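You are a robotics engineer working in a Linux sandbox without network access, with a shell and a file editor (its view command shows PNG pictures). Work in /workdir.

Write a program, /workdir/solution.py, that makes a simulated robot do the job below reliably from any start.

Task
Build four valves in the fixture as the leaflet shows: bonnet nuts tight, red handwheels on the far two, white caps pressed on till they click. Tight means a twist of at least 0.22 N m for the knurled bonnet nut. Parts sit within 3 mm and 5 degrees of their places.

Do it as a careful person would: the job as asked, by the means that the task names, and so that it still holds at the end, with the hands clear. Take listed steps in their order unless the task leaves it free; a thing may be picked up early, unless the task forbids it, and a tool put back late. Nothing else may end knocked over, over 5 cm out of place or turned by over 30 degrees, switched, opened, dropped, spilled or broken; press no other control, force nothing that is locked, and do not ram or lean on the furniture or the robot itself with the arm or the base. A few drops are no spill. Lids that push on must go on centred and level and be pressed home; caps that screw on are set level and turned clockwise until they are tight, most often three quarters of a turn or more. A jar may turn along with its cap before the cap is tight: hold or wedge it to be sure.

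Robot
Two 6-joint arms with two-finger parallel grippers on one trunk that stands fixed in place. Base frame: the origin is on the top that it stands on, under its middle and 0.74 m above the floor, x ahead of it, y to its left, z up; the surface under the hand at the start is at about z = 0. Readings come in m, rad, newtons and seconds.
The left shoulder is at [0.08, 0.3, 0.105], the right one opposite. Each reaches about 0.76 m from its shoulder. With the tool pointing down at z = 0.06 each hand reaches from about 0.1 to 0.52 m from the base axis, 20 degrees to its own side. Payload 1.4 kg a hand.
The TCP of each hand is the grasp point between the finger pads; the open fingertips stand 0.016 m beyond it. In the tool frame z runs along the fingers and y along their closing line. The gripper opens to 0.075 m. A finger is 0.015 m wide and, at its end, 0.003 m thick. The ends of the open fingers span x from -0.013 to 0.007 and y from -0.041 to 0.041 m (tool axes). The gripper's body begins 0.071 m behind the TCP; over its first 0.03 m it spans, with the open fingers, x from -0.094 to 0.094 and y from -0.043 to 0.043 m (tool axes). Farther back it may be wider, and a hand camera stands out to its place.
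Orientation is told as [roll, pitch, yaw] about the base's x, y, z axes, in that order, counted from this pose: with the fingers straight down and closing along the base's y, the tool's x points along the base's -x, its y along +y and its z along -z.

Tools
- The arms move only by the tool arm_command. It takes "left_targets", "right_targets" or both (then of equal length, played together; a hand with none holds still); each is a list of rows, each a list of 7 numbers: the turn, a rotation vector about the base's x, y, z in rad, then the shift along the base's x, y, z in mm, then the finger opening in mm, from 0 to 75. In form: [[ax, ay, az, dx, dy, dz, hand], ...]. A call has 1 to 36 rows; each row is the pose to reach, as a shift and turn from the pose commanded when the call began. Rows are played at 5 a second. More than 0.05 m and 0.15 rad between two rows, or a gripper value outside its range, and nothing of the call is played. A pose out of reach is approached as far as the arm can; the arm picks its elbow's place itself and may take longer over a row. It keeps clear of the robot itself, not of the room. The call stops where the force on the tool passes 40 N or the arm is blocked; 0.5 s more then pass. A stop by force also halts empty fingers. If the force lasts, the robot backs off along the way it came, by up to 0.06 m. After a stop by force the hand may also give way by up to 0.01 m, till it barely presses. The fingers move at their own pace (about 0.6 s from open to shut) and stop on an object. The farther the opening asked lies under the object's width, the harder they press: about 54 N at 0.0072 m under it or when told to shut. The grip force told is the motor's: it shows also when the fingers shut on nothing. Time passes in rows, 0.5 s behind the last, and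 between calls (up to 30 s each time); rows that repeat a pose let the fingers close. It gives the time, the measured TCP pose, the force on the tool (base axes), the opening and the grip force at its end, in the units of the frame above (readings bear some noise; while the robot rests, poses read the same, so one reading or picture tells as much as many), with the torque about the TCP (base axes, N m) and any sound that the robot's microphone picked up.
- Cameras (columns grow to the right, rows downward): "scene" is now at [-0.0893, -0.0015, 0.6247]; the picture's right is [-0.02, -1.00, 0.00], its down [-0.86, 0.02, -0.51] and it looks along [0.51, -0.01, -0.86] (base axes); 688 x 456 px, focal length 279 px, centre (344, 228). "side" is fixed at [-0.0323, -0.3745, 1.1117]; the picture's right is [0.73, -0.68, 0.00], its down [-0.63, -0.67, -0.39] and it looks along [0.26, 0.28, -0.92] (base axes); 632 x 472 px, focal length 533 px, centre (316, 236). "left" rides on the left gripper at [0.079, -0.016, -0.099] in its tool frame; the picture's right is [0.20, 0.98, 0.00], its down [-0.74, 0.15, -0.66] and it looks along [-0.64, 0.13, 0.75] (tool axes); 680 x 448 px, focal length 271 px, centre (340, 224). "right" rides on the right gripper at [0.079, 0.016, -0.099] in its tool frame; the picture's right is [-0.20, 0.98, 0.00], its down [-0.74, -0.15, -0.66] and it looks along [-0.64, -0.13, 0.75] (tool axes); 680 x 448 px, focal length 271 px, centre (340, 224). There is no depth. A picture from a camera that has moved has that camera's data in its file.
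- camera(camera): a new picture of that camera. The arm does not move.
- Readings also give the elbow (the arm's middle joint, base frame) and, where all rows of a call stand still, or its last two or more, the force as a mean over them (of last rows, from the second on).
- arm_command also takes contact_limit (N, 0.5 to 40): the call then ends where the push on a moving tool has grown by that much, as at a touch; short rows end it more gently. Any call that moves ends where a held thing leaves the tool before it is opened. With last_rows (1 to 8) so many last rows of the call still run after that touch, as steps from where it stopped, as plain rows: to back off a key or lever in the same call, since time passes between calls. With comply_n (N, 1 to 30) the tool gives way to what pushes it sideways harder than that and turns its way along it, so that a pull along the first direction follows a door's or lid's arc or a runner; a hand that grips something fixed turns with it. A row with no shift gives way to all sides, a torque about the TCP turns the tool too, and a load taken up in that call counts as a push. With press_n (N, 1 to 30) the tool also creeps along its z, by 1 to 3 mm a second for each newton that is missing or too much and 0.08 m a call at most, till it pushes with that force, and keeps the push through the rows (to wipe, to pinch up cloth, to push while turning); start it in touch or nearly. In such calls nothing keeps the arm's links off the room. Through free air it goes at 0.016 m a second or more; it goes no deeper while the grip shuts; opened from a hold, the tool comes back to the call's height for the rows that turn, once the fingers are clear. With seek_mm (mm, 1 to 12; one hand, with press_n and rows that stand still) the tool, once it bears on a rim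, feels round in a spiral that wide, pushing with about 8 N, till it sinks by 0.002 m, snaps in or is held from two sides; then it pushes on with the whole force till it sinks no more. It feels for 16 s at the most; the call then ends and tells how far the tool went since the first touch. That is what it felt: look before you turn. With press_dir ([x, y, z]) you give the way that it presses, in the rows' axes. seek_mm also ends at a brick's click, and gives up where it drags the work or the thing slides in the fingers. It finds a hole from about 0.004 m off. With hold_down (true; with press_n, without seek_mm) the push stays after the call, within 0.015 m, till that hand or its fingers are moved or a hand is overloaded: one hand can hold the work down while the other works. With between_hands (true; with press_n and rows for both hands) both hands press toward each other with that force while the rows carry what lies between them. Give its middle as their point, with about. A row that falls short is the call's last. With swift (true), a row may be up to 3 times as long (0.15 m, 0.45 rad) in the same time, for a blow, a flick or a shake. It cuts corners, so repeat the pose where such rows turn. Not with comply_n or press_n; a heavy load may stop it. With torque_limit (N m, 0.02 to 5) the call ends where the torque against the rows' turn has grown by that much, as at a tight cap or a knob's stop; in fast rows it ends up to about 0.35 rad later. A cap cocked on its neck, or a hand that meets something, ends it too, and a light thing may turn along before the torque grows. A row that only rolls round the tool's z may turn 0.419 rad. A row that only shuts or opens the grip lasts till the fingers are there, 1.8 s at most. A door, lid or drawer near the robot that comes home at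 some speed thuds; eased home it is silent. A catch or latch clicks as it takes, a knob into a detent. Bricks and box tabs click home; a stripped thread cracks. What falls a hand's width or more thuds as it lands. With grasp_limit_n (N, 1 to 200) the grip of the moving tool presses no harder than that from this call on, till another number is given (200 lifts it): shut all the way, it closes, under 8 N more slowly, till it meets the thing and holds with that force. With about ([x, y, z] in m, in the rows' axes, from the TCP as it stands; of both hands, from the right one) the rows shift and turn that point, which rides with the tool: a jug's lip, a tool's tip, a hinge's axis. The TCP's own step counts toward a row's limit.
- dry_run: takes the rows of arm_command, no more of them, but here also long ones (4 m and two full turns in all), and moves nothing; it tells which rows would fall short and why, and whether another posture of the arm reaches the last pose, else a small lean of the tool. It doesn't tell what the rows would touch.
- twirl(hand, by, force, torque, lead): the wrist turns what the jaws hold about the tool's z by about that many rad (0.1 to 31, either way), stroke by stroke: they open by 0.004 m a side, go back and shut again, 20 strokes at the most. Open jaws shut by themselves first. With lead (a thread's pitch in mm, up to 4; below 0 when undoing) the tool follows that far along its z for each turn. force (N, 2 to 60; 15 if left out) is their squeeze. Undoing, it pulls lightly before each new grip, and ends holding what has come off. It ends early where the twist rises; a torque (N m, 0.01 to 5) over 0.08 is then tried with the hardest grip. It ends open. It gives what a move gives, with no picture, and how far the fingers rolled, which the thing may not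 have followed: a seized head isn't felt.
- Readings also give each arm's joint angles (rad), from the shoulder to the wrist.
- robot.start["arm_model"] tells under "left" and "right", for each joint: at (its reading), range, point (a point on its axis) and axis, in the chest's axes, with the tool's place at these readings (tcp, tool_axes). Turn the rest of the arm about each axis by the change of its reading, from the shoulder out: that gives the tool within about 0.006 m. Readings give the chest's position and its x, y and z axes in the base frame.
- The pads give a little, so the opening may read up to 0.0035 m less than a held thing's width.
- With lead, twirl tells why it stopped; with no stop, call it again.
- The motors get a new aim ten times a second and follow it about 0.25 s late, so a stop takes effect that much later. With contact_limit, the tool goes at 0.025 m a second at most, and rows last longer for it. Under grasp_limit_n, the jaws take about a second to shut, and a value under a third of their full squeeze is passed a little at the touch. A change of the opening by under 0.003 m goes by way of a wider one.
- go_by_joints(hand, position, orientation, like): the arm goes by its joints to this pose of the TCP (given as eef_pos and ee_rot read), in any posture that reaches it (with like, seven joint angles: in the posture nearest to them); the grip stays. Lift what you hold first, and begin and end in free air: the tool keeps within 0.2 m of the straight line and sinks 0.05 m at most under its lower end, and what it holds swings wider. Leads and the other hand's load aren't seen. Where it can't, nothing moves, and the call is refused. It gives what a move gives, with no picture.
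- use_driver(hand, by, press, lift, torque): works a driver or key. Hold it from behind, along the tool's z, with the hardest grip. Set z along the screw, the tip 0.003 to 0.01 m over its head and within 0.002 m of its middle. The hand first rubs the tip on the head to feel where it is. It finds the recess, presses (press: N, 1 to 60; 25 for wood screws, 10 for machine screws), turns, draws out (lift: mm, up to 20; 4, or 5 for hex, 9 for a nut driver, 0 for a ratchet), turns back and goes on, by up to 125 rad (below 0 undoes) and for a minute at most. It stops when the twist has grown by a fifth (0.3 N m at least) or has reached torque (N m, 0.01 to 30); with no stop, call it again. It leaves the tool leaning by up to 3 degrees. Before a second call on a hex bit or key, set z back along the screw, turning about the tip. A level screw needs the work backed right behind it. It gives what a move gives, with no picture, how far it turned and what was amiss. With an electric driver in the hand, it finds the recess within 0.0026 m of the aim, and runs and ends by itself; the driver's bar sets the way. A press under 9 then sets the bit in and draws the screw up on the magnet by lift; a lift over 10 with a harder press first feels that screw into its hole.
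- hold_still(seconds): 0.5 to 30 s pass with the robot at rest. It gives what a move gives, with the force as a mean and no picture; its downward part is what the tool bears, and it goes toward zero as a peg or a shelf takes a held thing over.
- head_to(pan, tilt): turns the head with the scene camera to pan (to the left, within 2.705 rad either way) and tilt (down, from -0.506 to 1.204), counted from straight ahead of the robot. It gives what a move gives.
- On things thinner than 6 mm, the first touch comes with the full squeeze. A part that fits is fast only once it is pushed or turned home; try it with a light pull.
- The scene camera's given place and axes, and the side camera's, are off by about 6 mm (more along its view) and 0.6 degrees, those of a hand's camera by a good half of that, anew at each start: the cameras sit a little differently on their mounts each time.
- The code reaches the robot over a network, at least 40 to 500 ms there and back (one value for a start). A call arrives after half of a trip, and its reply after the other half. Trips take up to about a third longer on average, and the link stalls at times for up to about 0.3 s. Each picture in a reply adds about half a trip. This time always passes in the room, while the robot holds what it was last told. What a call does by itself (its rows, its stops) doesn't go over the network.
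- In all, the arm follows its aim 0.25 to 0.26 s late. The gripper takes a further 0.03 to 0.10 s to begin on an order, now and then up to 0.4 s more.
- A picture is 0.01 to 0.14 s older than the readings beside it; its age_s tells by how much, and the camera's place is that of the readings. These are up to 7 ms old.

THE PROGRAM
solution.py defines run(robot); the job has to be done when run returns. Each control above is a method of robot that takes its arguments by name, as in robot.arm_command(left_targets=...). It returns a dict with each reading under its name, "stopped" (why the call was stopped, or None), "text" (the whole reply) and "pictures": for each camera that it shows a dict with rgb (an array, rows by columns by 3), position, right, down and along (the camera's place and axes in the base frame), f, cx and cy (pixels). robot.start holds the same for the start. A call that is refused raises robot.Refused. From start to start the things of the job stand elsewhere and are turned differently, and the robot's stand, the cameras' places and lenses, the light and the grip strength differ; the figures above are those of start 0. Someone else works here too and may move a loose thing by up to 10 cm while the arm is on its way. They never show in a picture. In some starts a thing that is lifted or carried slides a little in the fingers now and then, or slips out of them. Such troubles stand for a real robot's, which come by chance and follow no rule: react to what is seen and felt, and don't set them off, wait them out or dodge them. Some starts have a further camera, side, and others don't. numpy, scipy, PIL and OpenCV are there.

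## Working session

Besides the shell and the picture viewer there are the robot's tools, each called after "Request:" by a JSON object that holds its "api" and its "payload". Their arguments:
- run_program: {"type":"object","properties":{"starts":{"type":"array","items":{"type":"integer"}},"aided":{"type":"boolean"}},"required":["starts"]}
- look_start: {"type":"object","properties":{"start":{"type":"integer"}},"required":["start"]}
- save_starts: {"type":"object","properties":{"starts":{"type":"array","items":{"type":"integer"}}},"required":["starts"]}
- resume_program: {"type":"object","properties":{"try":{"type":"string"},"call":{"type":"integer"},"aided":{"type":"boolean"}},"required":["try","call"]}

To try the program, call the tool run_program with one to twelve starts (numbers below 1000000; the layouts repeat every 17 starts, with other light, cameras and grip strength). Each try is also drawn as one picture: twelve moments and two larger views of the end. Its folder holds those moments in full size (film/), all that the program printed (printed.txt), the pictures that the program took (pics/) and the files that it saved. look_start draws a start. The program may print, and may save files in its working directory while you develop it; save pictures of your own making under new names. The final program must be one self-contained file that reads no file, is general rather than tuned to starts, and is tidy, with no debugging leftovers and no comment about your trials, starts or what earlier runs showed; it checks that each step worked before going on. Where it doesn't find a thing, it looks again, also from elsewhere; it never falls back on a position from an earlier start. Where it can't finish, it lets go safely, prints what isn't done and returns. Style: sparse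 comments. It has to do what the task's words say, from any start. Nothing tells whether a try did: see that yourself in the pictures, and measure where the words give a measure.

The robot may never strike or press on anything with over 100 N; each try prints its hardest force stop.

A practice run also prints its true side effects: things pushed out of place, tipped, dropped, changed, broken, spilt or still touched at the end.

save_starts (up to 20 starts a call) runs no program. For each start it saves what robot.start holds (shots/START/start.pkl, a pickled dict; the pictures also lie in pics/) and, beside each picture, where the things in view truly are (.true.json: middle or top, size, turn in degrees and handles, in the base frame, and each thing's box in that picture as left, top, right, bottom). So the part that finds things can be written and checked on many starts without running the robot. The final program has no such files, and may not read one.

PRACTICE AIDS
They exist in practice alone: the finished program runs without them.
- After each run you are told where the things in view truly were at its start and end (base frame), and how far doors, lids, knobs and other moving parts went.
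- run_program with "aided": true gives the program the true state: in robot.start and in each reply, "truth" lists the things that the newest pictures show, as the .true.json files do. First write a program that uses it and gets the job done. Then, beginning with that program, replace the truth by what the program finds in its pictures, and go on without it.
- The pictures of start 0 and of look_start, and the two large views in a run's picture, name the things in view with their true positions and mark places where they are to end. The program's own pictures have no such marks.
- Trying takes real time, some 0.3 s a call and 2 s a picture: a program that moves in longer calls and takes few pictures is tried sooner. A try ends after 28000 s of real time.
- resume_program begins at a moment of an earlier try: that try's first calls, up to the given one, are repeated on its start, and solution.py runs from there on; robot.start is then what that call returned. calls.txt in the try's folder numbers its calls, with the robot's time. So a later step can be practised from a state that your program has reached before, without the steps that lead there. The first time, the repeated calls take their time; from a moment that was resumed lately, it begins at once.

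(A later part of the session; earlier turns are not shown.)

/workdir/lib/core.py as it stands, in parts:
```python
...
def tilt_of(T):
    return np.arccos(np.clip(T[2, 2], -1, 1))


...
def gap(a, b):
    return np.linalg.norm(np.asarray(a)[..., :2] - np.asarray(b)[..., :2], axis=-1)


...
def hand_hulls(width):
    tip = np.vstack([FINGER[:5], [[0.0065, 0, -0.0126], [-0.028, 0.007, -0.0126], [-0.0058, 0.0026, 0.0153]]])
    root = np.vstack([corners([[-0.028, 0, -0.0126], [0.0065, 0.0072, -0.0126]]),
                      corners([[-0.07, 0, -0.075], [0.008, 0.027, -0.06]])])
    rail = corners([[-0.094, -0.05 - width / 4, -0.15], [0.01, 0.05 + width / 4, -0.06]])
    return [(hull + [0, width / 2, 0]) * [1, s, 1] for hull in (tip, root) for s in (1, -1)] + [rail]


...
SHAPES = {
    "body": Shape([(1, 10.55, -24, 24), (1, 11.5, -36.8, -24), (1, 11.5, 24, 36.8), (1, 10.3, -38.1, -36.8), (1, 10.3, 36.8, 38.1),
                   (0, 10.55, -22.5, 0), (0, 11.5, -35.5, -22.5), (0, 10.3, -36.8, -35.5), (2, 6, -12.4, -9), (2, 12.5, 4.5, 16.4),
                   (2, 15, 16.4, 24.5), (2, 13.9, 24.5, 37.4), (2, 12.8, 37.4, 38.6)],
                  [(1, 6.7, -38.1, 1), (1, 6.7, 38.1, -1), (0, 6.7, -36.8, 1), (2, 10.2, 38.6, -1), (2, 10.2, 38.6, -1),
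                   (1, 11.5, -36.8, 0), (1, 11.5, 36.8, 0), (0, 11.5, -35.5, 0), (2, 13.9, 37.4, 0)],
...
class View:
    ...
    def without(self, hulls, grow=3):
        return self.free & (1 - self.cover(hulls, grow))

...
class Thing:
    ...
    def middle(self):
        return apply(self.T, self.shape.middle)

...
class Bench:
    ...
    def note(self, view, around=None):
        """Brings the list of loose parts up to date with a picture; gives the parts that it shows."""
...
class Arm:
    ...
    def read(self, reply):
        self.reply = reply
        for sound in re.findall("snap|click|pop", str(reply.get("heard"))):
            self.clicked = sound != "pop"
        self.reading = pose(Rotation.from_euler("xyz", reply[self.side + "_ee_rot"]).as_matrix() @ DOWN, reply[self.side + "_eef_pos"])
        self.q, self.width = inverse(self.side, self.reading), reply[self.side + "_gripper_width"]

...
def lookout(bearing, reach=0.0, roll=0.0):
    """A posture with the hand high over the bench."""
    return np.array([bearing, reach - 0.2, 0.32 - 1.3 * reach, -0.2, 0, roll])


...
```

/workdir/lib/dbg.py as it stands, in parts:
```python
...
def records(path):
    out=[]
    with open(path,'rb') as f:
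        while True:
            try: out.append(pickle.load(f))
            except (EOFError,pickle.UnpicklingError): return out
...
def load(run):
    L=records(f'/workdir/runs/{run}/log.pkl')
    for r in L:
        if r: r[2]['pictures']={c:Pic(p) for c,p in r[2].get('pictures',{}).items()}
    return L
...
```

```bash
cd /workdir; cat > tmp/sv.py <<'E'
# sv.py run... : replay the survey of full runs and compare with truth
import os; os.environ['OPENBLAS_NUM_THREADS']='1'
import sys; sys.path[:0]=['/workdir/lib','/workdir']
from dbg import *
from core import *
NAMES={'nickel-plated valve body':'body','valve spindle':'spindle','red handwheel':'red wheel','blue handwheel':'blue wheel','knurled bonnet nut':'nut','white spindle cap':'cap'}
for run in sys.argv[1:]:
    L=load(run); n0,s=records(f'/workdir/runs/{run}/states.pkl')[0]; b=pickle.loads(s); old=b.loose; b.loose=[]; t0=time.time()
    for n in range(n0):
        name,kw,o=L[n]
        if 'left_eef_pos' in o:
            for a in b.arms: a.read(o)
        if name=='camera' and n>9:
            v=View(o['pictures'][kw['camera']])
            if kw['camera']!='scene':
                a=b.arms[kw['camera']=='right']
                if abs(a.q[1:5]-lookout(0)[1:5]).max()>0.08: continue
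                v.T=a.mount; v.free=v.without(hand_hulls(a.width),2); v.T=a.T@a.mount
            b.note(v)
    T=[(NAMES[t['name']],np.array(t['centre'])) for r in L[:n0] for t in r[2].get('truth') or [] if t['name'] in NAMES]
    print(run,[sum(t.kind==k for t in b.loose) for k in SHAPES],'was',[sum(t.kind==k for t in old) for k in SHAPES],'%.0fs'%(time.time()-t0))
    for t in old:
        if not any(t.kind==u.kind and gap(t.middle,u.middle)<0.03 for u in b.loose): print('   gone',t.kind,t.middle.round(3),round(t.merit,2))
    for t in b.loose:
        if not any(t.kind==u.kind and gap(t.middle,u.middle)<0.03 for u in old) or not t.upright: print('   odd',t.kind,t.middle.round(3),round(t.merit,2),round(np.degrees(tilt_of(t.T))),[k for k,p in T if gap(p,t.middle)<0.03][:1])
E
python3 tmp/sv.py 015_start{0,1,2,3,4,5} > tmp/o1.txt 2>&1 & python3 tmp/sv.py 015_start{7,9,10,11,12,16} > tmp/o2.txt 2>&1; wait; cat tmp/o1.txt tmp/o2.txt
```

```text
015_start0 [4, 4, 4, 2, 3, 4] was [4, 4, 4, 2, 2, 5] 42s
   gone cap [0.162 0.425 0.007] 0.14
   odd blue wheel [ 0.065 -0.732  0.022] 0.66 90 []
015_start1 [4, 4, 4, 2, 5, 4] was [4, 4, 4, 2, 4, 4] 43s
   odd blue wheel [ 0.062 -0.746  0.022] 0.69 90 []
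015_start2 [5, 4, 4, 2, 4, 4] was [4, 4, 4, 2, 3, 4] 61s
   odd body [0.122 0.378 0.026] 0.32 0 []
   odd blue wheel [ 0.051 -0.768  0.022] 0.63 90 []
015_start3 [5, 4, 4, 2, 4, 4] was [4, 4, 4, 2, 4, 4] 49s
   odd spindle [0.137 0.179 0.014] 0.97 78 ['spindle']
   odd body [ 0.119 -0.922  0.026] 0.4 0 []
015_start4 [4, 4, 4, 2, 2, 6] was [4, 4, 4, 2, 2, 5] 35s
015_start5 [4, 4, 4, 2, 5, 4] was [4, 5, 4, 2, 3, 5] 37s
   gone cap [ 0.148 -0.387  0.007] 0.17
   gone spindle [0.473 0.245 0.015] 0.21
   odd blue wheel [ 0.075 -0.778  0.022] 0.54 90 []
015_start7 [6, 4, 4, 2, 3, 5] was [5, 4, 4, 2, 2, 4] 37s
   odd body [ 0.08  -0.477  0.026] 0.16 0 []
   odd blue wheel [ 0.05  -0.718  0.022] 0.69 90 []
015_start9 [4, 4, 4, 2, 2, 5] was [4, 4, 5, 2, 2, 4] 39s
   gone nut [ 0.388 -0.151  0.023] 0.51
   odd cap [ 0.203 -0.994  0.007] 0.37 0 []
015_start10 [4, 4, 4, 2, 3, 4] was [3, 4, 4, 2, 2, 5] 34s
   gone cap [ 0.165 -0.386  0.007] 0.96
   odd spindle [ 0.03  -0.138  0.014] 0.88 78 ['spindle']
   odd body [ 0.146 -0.406  0.025] 0.93 0 ['body']
   odd blue wheel [ 0.2   -0.904  0.022] 0.31 90 []
015_start11 [4, 4, 4, 2, 4, 5] was [4, 4, 4, 2, 3, 5] 37s
   odd cap [0.735 0.231 0.007] 0.33 0 []
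   odd blue wheel [ 0.068 -0.765  0.022] 0.64 90 []
015_start12 [5, 4, 4, 2, 3, 5] was [4, 4, 4, 2, 3, 4] 47s
   odd body [ 0.11  -0.901  0.025] 0.46 0 []
015_start16 [4, 4, 4, 2, 3, 5] was [4, 4, 4, 2, 2, 5] 43s
   odd blue wheel [ 0.064 -0.8    0.022] 0.67 90 []
```

```bash
cd /workdir; ls; wc -l src/*; cat build.py; cat tmp/stub_full.py
```

```text
build.py
crop.py
lib
mont.py
pics
runs
shots
show.py
snaps.py
solution.py
src
start0
tmp
  129 src/a_kin.py
  315 src/b_vis.py
  314 src/c_bench.py
  300 src/d_arm.py
  106 src/e_survey.py
  182 src/f_plan.py
  308 src/g_job.py
  152 src/h_main.py
 1806 total
import glob,sys
src=''.join(open(f).read() for f in sorted(glob.glob('/workdir/src/*.py')))
open('/workdir/lib/core.py','w').write(src)
if 'final' in sys.argv:
    open('/workdir/solution.py','w').write(''.join(l for l in src.splitlines(True) if not l.rstrip().endswith('# DEV')))
import os; os.environ['OPENBLAS_NUM_THREADS']='1'
import sys; sys.path.insert(0,'/workdir/lib')
from dbg import *
import core
@guarded
def run(robot):
    core.run(Log(robot))
```

```bash
cd /workdir; cat src/a_kin.py src/b_vis.py
```

```text
"""Builds four three-way valves in the fixture: bodies, spindles, bonnet nuts, handwheels, caps."""
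import contextlib
import itertools
import re

import cv2
import numpy as np
from scipy.optimize import least_squares
from scipy.spatial.transform import Rotation

from dbg import dbg, snap, checkpoint  # DEV
VERBOSE = False  # DEV
cv2.setNumThreads(1)

# ---------------------------------------------------------------- geometry and kinematics

UP = np.array([0.0, 0.0, 1.0])
DOWN = np.diag([-1.0, 1.0, -1.0])
BASES = {"left": np.array([0.06, 0.3, 0.105]), "right": np.array([0.06, -0.3, 0.105])}
LINKS = np.array([[0.02, 0, 0], [0, 0, 0.264], [0.245, 0, 0.06], [0, 0, -0.074], [0, 0, 0], [-0.044, 0, -0.1663]])
AXES = np.eye(3)[[2, 1, 1, 1, 0, 2]]
LOW = np.array([-2.58, -1.536, -1.536, -3.107, -1.536, -2.059])
HIGH = np.array([2.58, 2.059, 1.483, -0.035, 1.536, 2.059])


def unit(v):
    return v / np.maximum(np.linalg.norm(v, axis=-1, keepdims=True), 1e-12)


def turn(vector):
    return Rotation.from_rotvec(vector).as_matrix()


def turn_of(matrix):
    return Rotation.from_matrix(matrix).as_rotvec()


def rot_z(angle):
    c, s = np.cos(angle), np.sin(angle)
    return np.array([[c, -s, 0], [s, c, 0], [0, 0, 1.0]])


def rot_y(angle):
    c, s = np.cos(angle), np.sin(angle)
    return np.array([[c, 0, s], [0, 1.0, 0], [-s, 0, c]])


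def pose(R=np.eye(3), p=(0, 0, 0)):
    T = np.eye(4)
    T[:3, :3], T[:3, 3] = R, p
    return T


def poses(R, p):
    T = np.tile(np.eye(4), (len(R), 1, 1))
    T[:, :3, :3], T[:, :3, 3] = R, p
    return T


def inv(T):
    return pose(T[:3, :3].T, -T[:3, :3].T @ T[:3, 3])


def apply(T, points):
    return np.asarray(points) @ T[:3, :3].T + T[:3, 3]


def lifted(T, height):
    return pose(p=UP * height) @ T


def moved(T, twist, pivot):
    R = turn(twist[:3])
    return pose(R, pivot - R @ pivot + twist[3:]) @ T


def tipped(tilt, side):
    """The orientation of a part that has tipped over by the tilt toward one of its sides."""
    return rot_y(tilt) @ rot_z(-side)


def tilt_of(T):
    return np.arccos(np.clip(T[2, 2], -1, 1))


def heading(v):
    return np.arctan2(v[1], v[0])


def gap(a, b):
    return np.linalg.norm(np.asarray(a)[..., :2] - np.asarray(b)[..., :2], axis=-1)


def between(A, B, count):
    change, shift = turn_of(B[:3, :3] @ A[:3, :3].T), B[:3, 3] - A[:3, 3]
    return [pose(turn(change * t) @ A[:3, :3], A[:3, 3] + shift * t) for t in np.arange(1, count + 1) / count]


def chain(side, postures):
    """Tool poses and joint places for rows of joint angles."""
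    R, points = np.eye(3), [np.tile(BASES[side], (len(postures), 1))]
    for angles, axis, link in zip(np.transpose(postures), AXES, LINKS):
        R = R @ turn(angles[:, None] * axis)
        points.append(points[-1] + R @ link)
    return poses(R @ DOWN, points[-1]), np.stack(points, 1)


def inverse(side, T):
    """Joint angles, elbow up, for one or many tool poses; NaN beyond the arm's length."""
    R = T[..., :3, :3] @ DOWN
    w = T[..., :3, 3] - R @ LINKS[5] - BASES[side]
    q1 = np.arctan2(w[..., 1], w[..., 0])
    c, s = np.cos(q1)[..., None], np.sin(q1)[..., None]
    outward, sideways = c * R[..., 0, :] + s * R[..., 1, :], c * R[..., 1, :] - s * R[..., 0, :]
    pitch = np.arctan2(outward[..., 2], R[..., 2, 2])
    x = np.hypot(w[..., 0], w[..., 1]) - 0.02 + 0.074 * np.sin(pitch)
    z = w[..., 2] + 0.074 * np.cos(pitch)
    upper, fore, span = 0.264, np.hypot(0.245, 0.06), np.hypot(x, z)
    span = np.where((span > 0.08) & (span < upper + fore), span, np.nan)
    q2 = np.arctan2(x, z) - np.arccos((upper ** 2 + span ** 2 - fore ** 2) / (2 * upper * span))
    q3 = np.arctan2(x - upper * np.sin(q2), z - upper * np.cos(q2)) - np.arctan2(0.245, 0.06) - q2
    return np.stack([q1, q2, q3, pitch - q2 - q3, -np.arcsin(np.clip(sideways[..., 2], -1, 1)),
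                     np.arctan2(sideways[..., 0], sideways[..., 1])], -1)


def slack(q):
    """How far a posture keeps from the joints' ends and from the stretched elbow (rad)."""
    ends = np.minimum(q - LOW, HIGH - q).min(-1)
    return np.nan_to_num(np.minimum(ends, (q[..., 2] + 1.15) / 4), nan=-1.0)


# ---------------------------------------------------------------- models of the fixture, the parts and the hand

PLATE_TOP = 0.0142
NESTS = np.array([[0.048, 0.055], [0.048, -0.055], [-0.048, 0.055], [-0.048, -0.055]])
PLATE = np.array([[-0.1029, -0.1041, 0], [0.0794, 0.1041, PLATE_TOP]])
LABEL = np.array([[-0.1, -0.048, PLATE_TOP], [-0.085, 0.048, PLATE_TOP]])
LUGS = np.array([[-0.026, -0.126, 0], [0.003, 0.126, 0.008]])
BLOCKS = np.array([[[x + cx - dx, y + s * cy - dy, PLATE_TOP], [x + cx + dx, y + s * cy + dy, PLATE_TOP + 0.011]]
                   for x, y in NESTS for s in (-1, 1)
                   for cx, cy, dx, dy in ((-0.02115, 0.02165, 0.00887, 0.00936), (0.0158, 0.0235, 0.0035, 0.0085))])
FINGER = np.array([[-24.8, 0, -8.1], [-5.8, 0, 15.3], [4.9, 0.1, 15.6], [5.8, 2.6, 15.7], [6.5, 7.2, -12.6],
                   [7.9, 23.3, -54.8]]) / 1000


def corners(box):
    return np.array(list(itertools.product(*np.transpose(box))))


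def points_along(a, b, count, sign):
    """Edge rows: point, tangent, and +1 or -1 if the left side is brighter or darker (0: unknown)."""
    a, b = np.asarray(a), np.asarray(b)
    return np.c_[np.linspace(a, b, count + 2)[1:-1], np.tile([*unit(b - a), sign], (count, 1))]


def all_block_edges():
    """Edge rows, each with a face that must look at the eye and one that must look away."""
    rows, normals = [], np.array([[0, 1, 0], [-1, 0, 0], [0, -1, 0], [1, 0, 0], [0, 1, 0]])
    for (x0, y0, z0), (x1, y1, z1) in BLOCKS:
        ring = [(x1, y1), (x0, y1), (x0, y0), (x1, y0), (x1, y1)]
        for a, b, face, following in zip(ring, ring[1:], normals, normals[1:]):
            count = 5 if gap(a, b) > 0.012 else 2
            for start, end, n, front, back in (((*a, z1), (*b, z1), count, UP, -UP), ((*a, z0), (*b, z0), count, face, -UP),
                                               ((*b, z0), (*b, z1), 2, face, following), ((*b, z1), (*b, z0), 2, following, face)):
                rows.append(np.c_[points_along(start, end, n, 1), np.tile([*front, *back], (n, 1))])
    return np.vstack(rows)


BLOCK_EDGES = all_block_edges()


def block_edges(eye):
    toward = eye - BLOCK_EDGES[:, :3]
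    return BLOCK_EDGES[((toward * BLOCK_EDGES[:, 7:10]).sum(1) > 0) & ((toward * BLOCK_EDGES[:, 10:]).sum(1) < 0)]


def open_finger_edges(width):
    outlines = [((FINGER + [0, width / 2, 0]) * [1, s, 1], s) for s in (1, -1)]
    return np.vstack([points_along(a, b, count, s) for outline, s in outlines
                      for a, b, count in zip(outline, outline[1:], (14, 5, 2, 10, 12))])


def hand_hulls(width):
    tip = np.vstack([FINGER[:5], [[0.0065, 0, -0.0126], [-0.028, 0.007, -0.0126], [-0.0058, 0.0026, 0.0153]]])
    root = np.vstack([corners([[-0.028, 0, -0.0126], [0.0065, 0.0072, -0.0126]]),
                      corners([[-0.07, 0, -0.075], [0.008, 0.027, -0.06]])])
    rail = corners([[-0.094, -0.05 - width / 4, -0.15], [0.01, 0.05 + width / 4, -0.06]])
    return [(hull + [0, width / 2, 0]) * [1, s, 1] for hull in (tip, root) for s in (1, -1)] + [rail]


def hand_balls(width, camera):
    """Balls (x, y, z, radius) in the tool frame that fill the fingers, the gripper and its camera."""
    finger = [(x, y, z, y) for y, z, xs in ((1.6, 14.2, (-6, -1, 4.5)), (2.4, 6, (-12, -4, 4)), (3.2, -4, (-20, -8, 3)),
                                            (4.5, -16, (-28, -13, 2)), (7.5, -30, (-36, -18, 0)),
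                                            (11, -47, (-46, -25, -3)), (14, -66, (-60, -33, -6))) for x in xs]
    finger = np.array(finger) / 1000 + [0, width / 2, 0, 0]
    body = [(x, y, -88, 17) for x in (-77, -44, -10) for y in (-32, 0, 32)] + [(-90, y, -75, 4) for y in (-36, 36)]
    body += [(-44, 0, z, 42) for z in (-125, -166)] + [(35, 0, -125, 22), (86, 1000 * camera[1], -108, 27)]
    return np.vstack([finger, finger * [1, -1, 1, 1], np.array(body) / 1000])


class Shape:
    """A part, in mm: cylinders (axis, radius, from, to); circular marks (axis, radius, height, contrast sign); grips
    (axis, place on it, diameter), the usual one first; the ways it lies when fallen (tilt, side; degrees); and for a
    flat part the face that is hollow (its height, a radius in the hollow, one beside it)."""

    def __init__(self, cylinders, marks, grips, falls, hollow=None):
        self.cylinders = [(np.roll(np.eye(3), 2 - axis, 0), r / 1000, a / 1000, b / 1000) for axis, r, a, b in cylinders]
        self.marks = np.vstack([self.circle(np.roll(np.eye(3), 2 - axis, 0), r / 1000, z / 1000, sign, 16 + 4 * int(r / 2))
                                for axis, r, z, sign in marks])
        self.grips = [(np.eye(3)[axis], place / 1000, width / 1000) for axis, place, width in grips]
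        _, self.grip, self.width = self.grips[0]
        self.falls, self.hollow = np.radians(falls), hollow and [size / 1000 for size in hollow]
        self.round = all(cylinder[0] == 2 for cylinder in cylinders)
        self.hulls = [np.vstack([self.circle(A, r, z, 0, 20)[:, :3] for z in (a, b)]) for A, r, a, b in self.cylinders]
        self.points = np.vstack(self.hulls)
        self.foot, self.top = self.points[:, 2].min(), self.points[:, 2].max()
        self.middle, self.radius = UP * (self.foot + self.top) / 2, gap(self.points, (0, 0)).max()

    @staticmethod
    def circle(A, radius, z, sign, count):
        angles = np.arange(count) * 2 * np.pi / count
        c, s = np.cos(angles), np.sin(angles)
        return np.c_[np.c_[radius * c, radius * s, z + 0 * c] @ A, np.c_[-s, c, 0 * c] @ A, sign + 0 * c]

    def hides(self, points, eye):
        hidden = np.zeros(len(points), bool)
        for A, radius, z0, z1 in self.cylinders:
            p, d = points @ A.T, unit(eye - points) @ A.T + 1e-9
            a, b = (d[:, :2] ** 2).sum(1), (p[:, :2] * d[:, :2]).sum(1)
            half = np.sqrt(np.maximum(b ** 2 - a * ((p[:, :2] ** 2).sum(1) - (radius - 1e-4) ** 2), 0))
            ends = np.sort((np.array([z0 + 1e-4, z1 - 1e-4]) - p[:, 2:]) / d[:, 2:], 1)
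            enter, leave = np.maximum((-b - half) / a, ends[:, 0]), np.minimum((-b + half) / a, ends[:, 1])
            hidden |= leave > np.maximum(enter, 0)
        return hidden

    def edges(self, eye):
        rows = [self.marks]
        for A, radius, z0, z1 in self.cylinders:
            x, y, _ = A @ eye
            if np.hypot(x, y) > 2 * radius and z1 - z0 > 0.012 and radius < 0.02:
                for s in (1, -1):
                    angle = np.arctan2(y, x) + s * np.arccos(radius / np.hypot(x, y))
                    side = radius * (np.cos(angle) * A[0] + np.sin(angle) * A[1])
                    rows.append(points_along(side + z0 * A[2], side + z1 * A[2], int((z1 - z0) / 0.0018), 0))
        rows = np.vstack(rows)
        return rows[~self.hides(rows[:, :3], eye)]

    def distance(self, points):
        nearest = np.inf
        for A, radius, z0, z1 in self.cylinders:
            p = points @ A.T
            out, over = np.hypot(p[..., 0], p[..., 1]) - radius, np.maximum(z0 - p[..., 2], p[..., 2] - z1)
            nearest = np.minimum(nearest, np.hypot(np.maximum(out, 0), np.maximum(over, 0)) + np.minimum(np.maximum(out, over), 0))
        return nearest

    def resting(self, R, place, level=0.0):
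        """The pose with this orientation whose middle is over the place and that touches the level."""
        return pose(R, [*(place[:2] - (R @ self.middle)[:2]), level - (self.points @ R[2]).min()])


WHEEL = Shape([(2, 22, 0, 13.1), (2, 9.3, 13.1, 13.9)],
              [(2, 17.2, 13.1, -1), (2, 9.3, 13.9, 1), (2, 4.4, 13.9, -1), (2, 4.4, 0, 1), (2, 9.3, 0, 0), (2, 17.2, 0, 0)],
              [(2, 12, 45)], [(90, 0)], (13.1, 13, 7))
SHAPES = {
    "body": Shape([(1, 10.55, -24, 24), (1, 11.5, -36.8, -24), (1, 11.5, 24, 36.8), (1, 10.3, -38.1, -36.8), (1, 10.3, 36.8, 38.1),
                   (0, 10.55, -22.5, 0), (0, 11.5, -35.5, -22.5), (0, 10.3, -36.8, -35.5), (2, 6, -12.4, -9), (2, 12.5, 4.5, 16.4),
                   (2, 15, 16.4, 24.5), (2, 13.9, 24.5, 37.4), (2, 12.8, 37.4, 38.6)],
                  [(1, 6.7, -38.1, 1), (1, 6.7, 38.1, -1), (0, 6.7, -36.8, 1), (2, 10.2, 38.6, -1), (2, 10.2, 38.6, -1),
                   (1, 11.5, -36.8, 0), (1, 11.5, 36.8, 0), (0, 11.5, -35.5, 0), (2, 13.9, 37.4, 0)],
                  [(2, 34, 28), (0, -30, 23), (1, -29, 23), (1, 29, 23)], [(46, 0), (82, 0), (122, 135), (122, -135)]),
    "spindle": Shape([(2, 9.1, 0, 21.5), (2, 13.1, 21.5, 23.6), (2, 6.3, 23.6, 40), (2, 3.9, 40, 61.6), (2, 2.7, 61.6, 64)],
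                     [(2, 9.1, 0.7, 0), (2, 13.1, 23.6, 0), (2, 6.0, 40, 0), (2, 3.9, 61.6, 0), (2, 2.7, 64, 0)],
                     [(2, 37, 12.6)], [(78, 0), (103, 0)]),
    "nut": Shape([(2, 17.9, 0, 15.3), (2, 10.8, 15.3, 18)],
                 [(2, 17.9, 15.3, 0), (2, 10.2, 18, 0), (2, 7.1, 18, 0), (2, 14.3, 0, 0), (2, 17.6, 0, 0)],
                 [(2, 12.5, 36.5)], [(90, 0)], (0, 13, 16)),
    "red wheel": WHEEL,
    "blue wheel": WHEEL,
    "cap": Shape([(2, 7.5, 0, 1), (2, 8.5, 1, 13.2), (2, 3, 13.2, 14.4)], [(2, 8.5, 13.2, 0), (2, 8.5, 1, 0), (2, 4.2, 0, 1)],
                 [(2, 13, 17)], [(90, 0)], (0, 2.5, 6)),
}

# ---------------------------------------------------------------- pictures


def sample(image, pixels, how=cv2.INTER_LINEAR):
    pixels = np.clip(pixels, -9999, 9999).astype(np.float32)
    if pixels.ndim == 2:
        return sample(image, pixels[None], how)[0] if len(pixels) else image[0, :0]
    return cv2.remap(image, pixels[..., 0], pixels[..., 1], how)


def disc(radius):
    return cv2.getStructuringElement(cv2.MORPH_ELLIPSE, (2 * radius + 1,) * 2)


def grid(reach, step, axes=np.eye(3)[:2]):
    ticks = np.arange(-round(reach / step), round(reach / step) + 1) * step
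    return np.array(list(itertools.product(ticks, repeat=len(axes)))) @ axes


class View:
    def __init__(self, picture):
        self.rgb = np.ascontiguousarray(picture["rgb"])
        self.f, self.centre = picture["f"], np.array([picture["cx"], picture["cy"]]) - 0.5
        axes = np.array([picture["right"], picture["down"], picture["along"]]).T
        self.T = pose(turn(turn_of(axes)), picture["position"])
        self.soft = cv2.GaussianBlur(self.rgb.astype(np.float32), (0, 0), 0.7)
        light = np.log(cv2.GaussianBlur(self.soft, (0, 0), 1.0) + 20)
        self.slopes = [cv2.Sobel(light, -1, 1, 0) / 8, cv2.Sobel(light, -1, 0, 1) / 8]
        self.free = np.zeros(self.rgb.shape[:2], np.uint8)
        self.free[3:-3, 3:-3] = 1

    def project(self, points):
        local = (points - self.T[:3, 3]) @ self.T[:3, :3]
        return local[..., :2] / np.maximum(local[..., 2:], 0.004) * self.f + self.centre

    def on_level(self, pixels, z):
        flat = (np.asarray(pixels, float) - self.centre) / self.f
        rays = np.concatenate([flat, np.ones_like(flat[..., :1])], -1) @ self.T[:3, :3].T
        return self.T[:3, 3] + rays * (z - self.T[2, 3]) / np.minimum(rays[..., 2:], -0.01)

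    def cover(self, hulls, grow=0):
        mask = np.zeros_like(self.free)
        for hull in hulls:
            depth = (hull - self.T[:3, 3]) @ self.T[:3, 2] - 0.02
            front = depth > 0
            if front.any():
                share = depth[front, None] / (depth[front, None] - depth[~front])
                cuts = hull[front, None] + share[..., None] * (hull[~front] - hull[front, None])
                pixels = self.project(np.vstack([hull[front], cuts.reshape(-1, 3)]))
                cv2.fillConvexPoly(mask, cv2.convexHull((pixels * 16).astype(np.int32)), 1, shift=4)
        return cv2.dilate(mask, disc(grow)) if grow else mask

    def without(self, hulls, grow=3):
        return self.free & (1 - self.cover(hulls, grow))

    def colours(self):
        """Masks by hue, measured against the green mat so that a colour cast cancels."""
        light = np.log(cv2.GaussianBlur(self.soft, (0, 0), 0.6) + 8)
        red, blue = light[..., 0] - light[..., 1], light[..., 2] - light[..., 1]
        green = (red < -0.1) & (blue < 0) & (red + blue < -0.28) & (red + blue > -0.55)
        mat = [np.median(c[green][::7]) for c in (red, blue, light[..., 1])] if green.sum() > 3000 else (-0.24, -0.14, 4.8)
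        red, blue, bright = red - mat[0], blue - mat[1], light.min(2) - mat[2]
        masks = {"red": (red > 0.65) & (blue > -0.2), "blue": (blue > 0.38) & (red < 0.02)}
        masks["mat"] = (red + 0.4 * blue < 0.11) & (np.abs(blue) < 0.15) & (bright > -1.3)
        masks["brass"] = (red - blue > 0.3) & (blue < -0.07) & (red > 0.07) & ~masks["red"]
        glint = (bright > 0.25) & (blue < 0.6 * red) & ~masks["mat"]
        for _ in range(8):
            masks["brass"] |= glint & (cv2.dilate(masks["brass"].astype(np.uint8), disc(1)) > 0)
        coloured = cv2.dilate((masks["red"] | masks["blue"] | masks["brass"]).astype(np.uint8), disc(2)) > 0
        masks["grey"] = ~(masks["mat"] | coloured)
        masks["white"], masks["dark"] = masks["grey"] & (bright > 0.1), bright < -0.7
        masks["slate"] = masks["grey"] & (blue - 0.4 * red > 0.06)
        masks["pale"], mirrored = masks["grey"].copy(), (red + 0.4 * blue > 0.055) & ~coloured
        for _ in range(int(1 / self.T[2, 3])):
            masks["pale"] |= mirrored & (cv2.dilate(masks["pale"].astype(np.uint8), disc(1)) > 0)
        return {name: mask.astype(np.uint8) for name, mask in masks.items()}

    def plain(self, mask):
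        """Wide areas of a mask without contrast, such as the bare table, the plate and the rack."""
        light = cv2.GaussianBlur(self.soft.mean(2), (0, 0), 1.2) + 30
        calm = cv2.dilate(light, disc(2)) < 1.1 * cv2.erode(light, disc(2))
        _, labels, stats, _ = cv2.connectedComponentsWithStats(cv2.erode(mask & calm, disc(1)), connectivity=4)
        wide = np.r_[False, stats[1:, 4] > (0.025 * self.f / self.T[2, 3]) ** 2]
        return cv2.dilate(wide[labels].astype(np.uint8), disc(5))


def shown_edges(view, edges, T, free):
    rows = edges(apply(inv(T), view.T[:3, 3]))
    points = apply(T, rows[:, :3])
    pixels = view.project(points)
    along = unit(view.project(points + rows[:, 3:6] @ T[:3, :3].T * 1e-5) - pixels)
    keep = sample(free, pixels, cv2.INTER_NEAREST) > 0
    return points[keep], pixels[keep], (along[:, ::-1] * [1, -1])[keep], rows[keep, 6]


def best_shift(view, edges, T, shifts, free):
    """The model's pose under the shift that lays most of its edges on edges of the picture, and that share."""
    points, _, normals, signs = shown_edges(view, edges, T, np.ones_like(free))
    if len(points) < 10:
        return T, 0.0
    step = 1 + len(points) // 200
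    pixels, (nx, ny), signs = view.project(points[::step] + shifts[:, None]), normals[::step].T[:, :, None], signs[::step]
    gx, gy = (sample(slope, pixels) for slope in view.slopes)
    across = gx * nx + gy * ny
    strength = np.where(signs == 0, (across ** 2).sum(2), np.maximum(across.sum(2) * signs, 0) ** 2 / 3)
    match = (strength / ((gx ** 2 + gy ** 2).sum(2) + 0.04 ** 2)) ** 2
    seen = sample(free, pixels, cv2.INTER_NEAREST)
    scores = (match * seen).sum(1) / (seen.sum(1) + 0.1 * seen.shape[1])
    return pose(p=shifts[scores.argmax()]) @ T, scores.max()


def nearest_edges(view, pixels, normals, signs, reach):
    """Offset along each normal to the likeliest edge of the picture, and that edge's contrast."""
    steps = np.arange(-reach - 0.75, reach + 0.76, 0.25)
    profile = sample(view.soft, pixels[:, None] + normals[:, None] * steps[:, None], cv2.INTER_CUBIC)
    jump = profile[:, 4:] - profile[:, :-4]
    strength = np.where(signs[:, None] == 0, np.linalg.norm(jump, axis=2), jump.sum(2) * signs[:, None] / 3 ** 0.5)
    before, here, after, steps = strength[:, :-2], strength[:, 1:-1], strength[:, 2:], steps[3:-3]
    peaks = np.where((here >= before) & (here > after) & (here > 4), here, 0)
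    k = (np.arange(len(pixels)), (np.sqrt(peaks) * np.exp(-0.5 * (steps / reach) ** 2)).argmax(1))
    bend = np.minimum(before[k] - 2 * here[k] + after[k], -1e-6)
    return steps[k[1]] + 0.25 * np.clip(0.5 * (before[k] - after[k]) / bend, -1, 1), peaks[k]


def fit_edges(view, edges, expected, spread, free, start=None, pivot=None, reaches=(4, 3, 2, 1.5, 1.5)):
    """The pose near the expected one (spread: turn and shift about the pivot) that lays a model's edges on the
    picture's, with the share and the number of edge points that fit."""
    pivot = expected[:3, 3] if pivot is None else pivot
    change = np.eye(4) if start is None else start @ inv(expected)
    twist, prior = np.r_[turn_of(change[:3, :3]), apply(change, pivot) - pivot], np.diag(1 / np.square(spread))
    for reach in reaches:
        points, pixels, normals, signs = shown_edges(view, edges, moved(expected, twist, pivot), free)
        if len(points) < 10:
            return expected, 0.0, 0
        offsets, contrast = nearest_edges(view, pixels, normals, signs, reach)
        slope = ((view.project(points + np.eye(3)[:, None] * 1e-5) - pixels) * normals).sum(2).T / 1e-5
        J, step = np.c_[np.cross(points - pivot - twist[3:], slope), slope], np.zeros(6)
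        for scale in np.geomspace(reach, max(0.45, reach / 4), 5):
            weights = 2 * contrast ** 2 / (contrast ** 2 + 12.0 ** 2) / (1 + ((offsets - J @ step) / scale) ** 2) ** 2
            step = np.linalg.solve(J.T @ (J * weights[:, None]) + prior, J.T @ (weights * offsets) - prior @ twist)
        twist = np.r_[turn_of(turn(step[:3]) @ turn(twist[:3])), twist[3:] + step[3:]]
    good = (np.abs(offsets - J @ step) < 0.7) & (contrast > 5)
    return moved(expected, twist, pivot), good.mean(), good.sum()


def find_pattern(view, image, boxes, surround):
    """Where, seen from above, the image is highest on the boxes' tops and low round them; and how well that matches."""
    cell = 0.003
    xs, ys = np.arange(-0.1, 0.8, cell), np.arange(-0.85, 0.85, cell)
    level = np.full((len(xs), len(ys)), 0.75 * boxes[0, 1, 2] + 0.25 * boxes[0, 0, 2])
    plan = sample(image.astype(np.float32), view.project(np.stack([*np.meshgrid(xs, ys, indexing="ij"), level], -1)))
    plan += np.random.default_rng(0).normal(0, 0.02, plan.shape).astype(np.float32) - cv2.GaussianBlur(plan, (0, 0), surround)
    patch, best = grid(40 * cell, cell, np.eye(2)).reshape(81, 81, 1, 2), (None, -1.0)
    for yaw in np.radians(np.arange(-90, 91, 3.0)):
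        local = patch @ rot_z(yaw)[:2, :2]
        pattern = ((local > boxes[:, 0, :2] - 0.001) & (local < boxes[:, 1, :2] + 0.001)).all(3).any(2).astype(np.float32)
        pattern = cv2.GaussianBlur(pattern, (0, 0), 0.7) - cv2.GaussianBlur(pattern, (0, 0), surround)
        _, score, _, (j, i) = cv2.minMaxLoc(cv2.matchTemplate(plan, pattern, cv2.TM_CCOEFF_NORMED))
        if score > best[1]:
            best = pose(rot_z(yaw), [xs[i + 40], ys[j + 40], 0]), score
    return best
```

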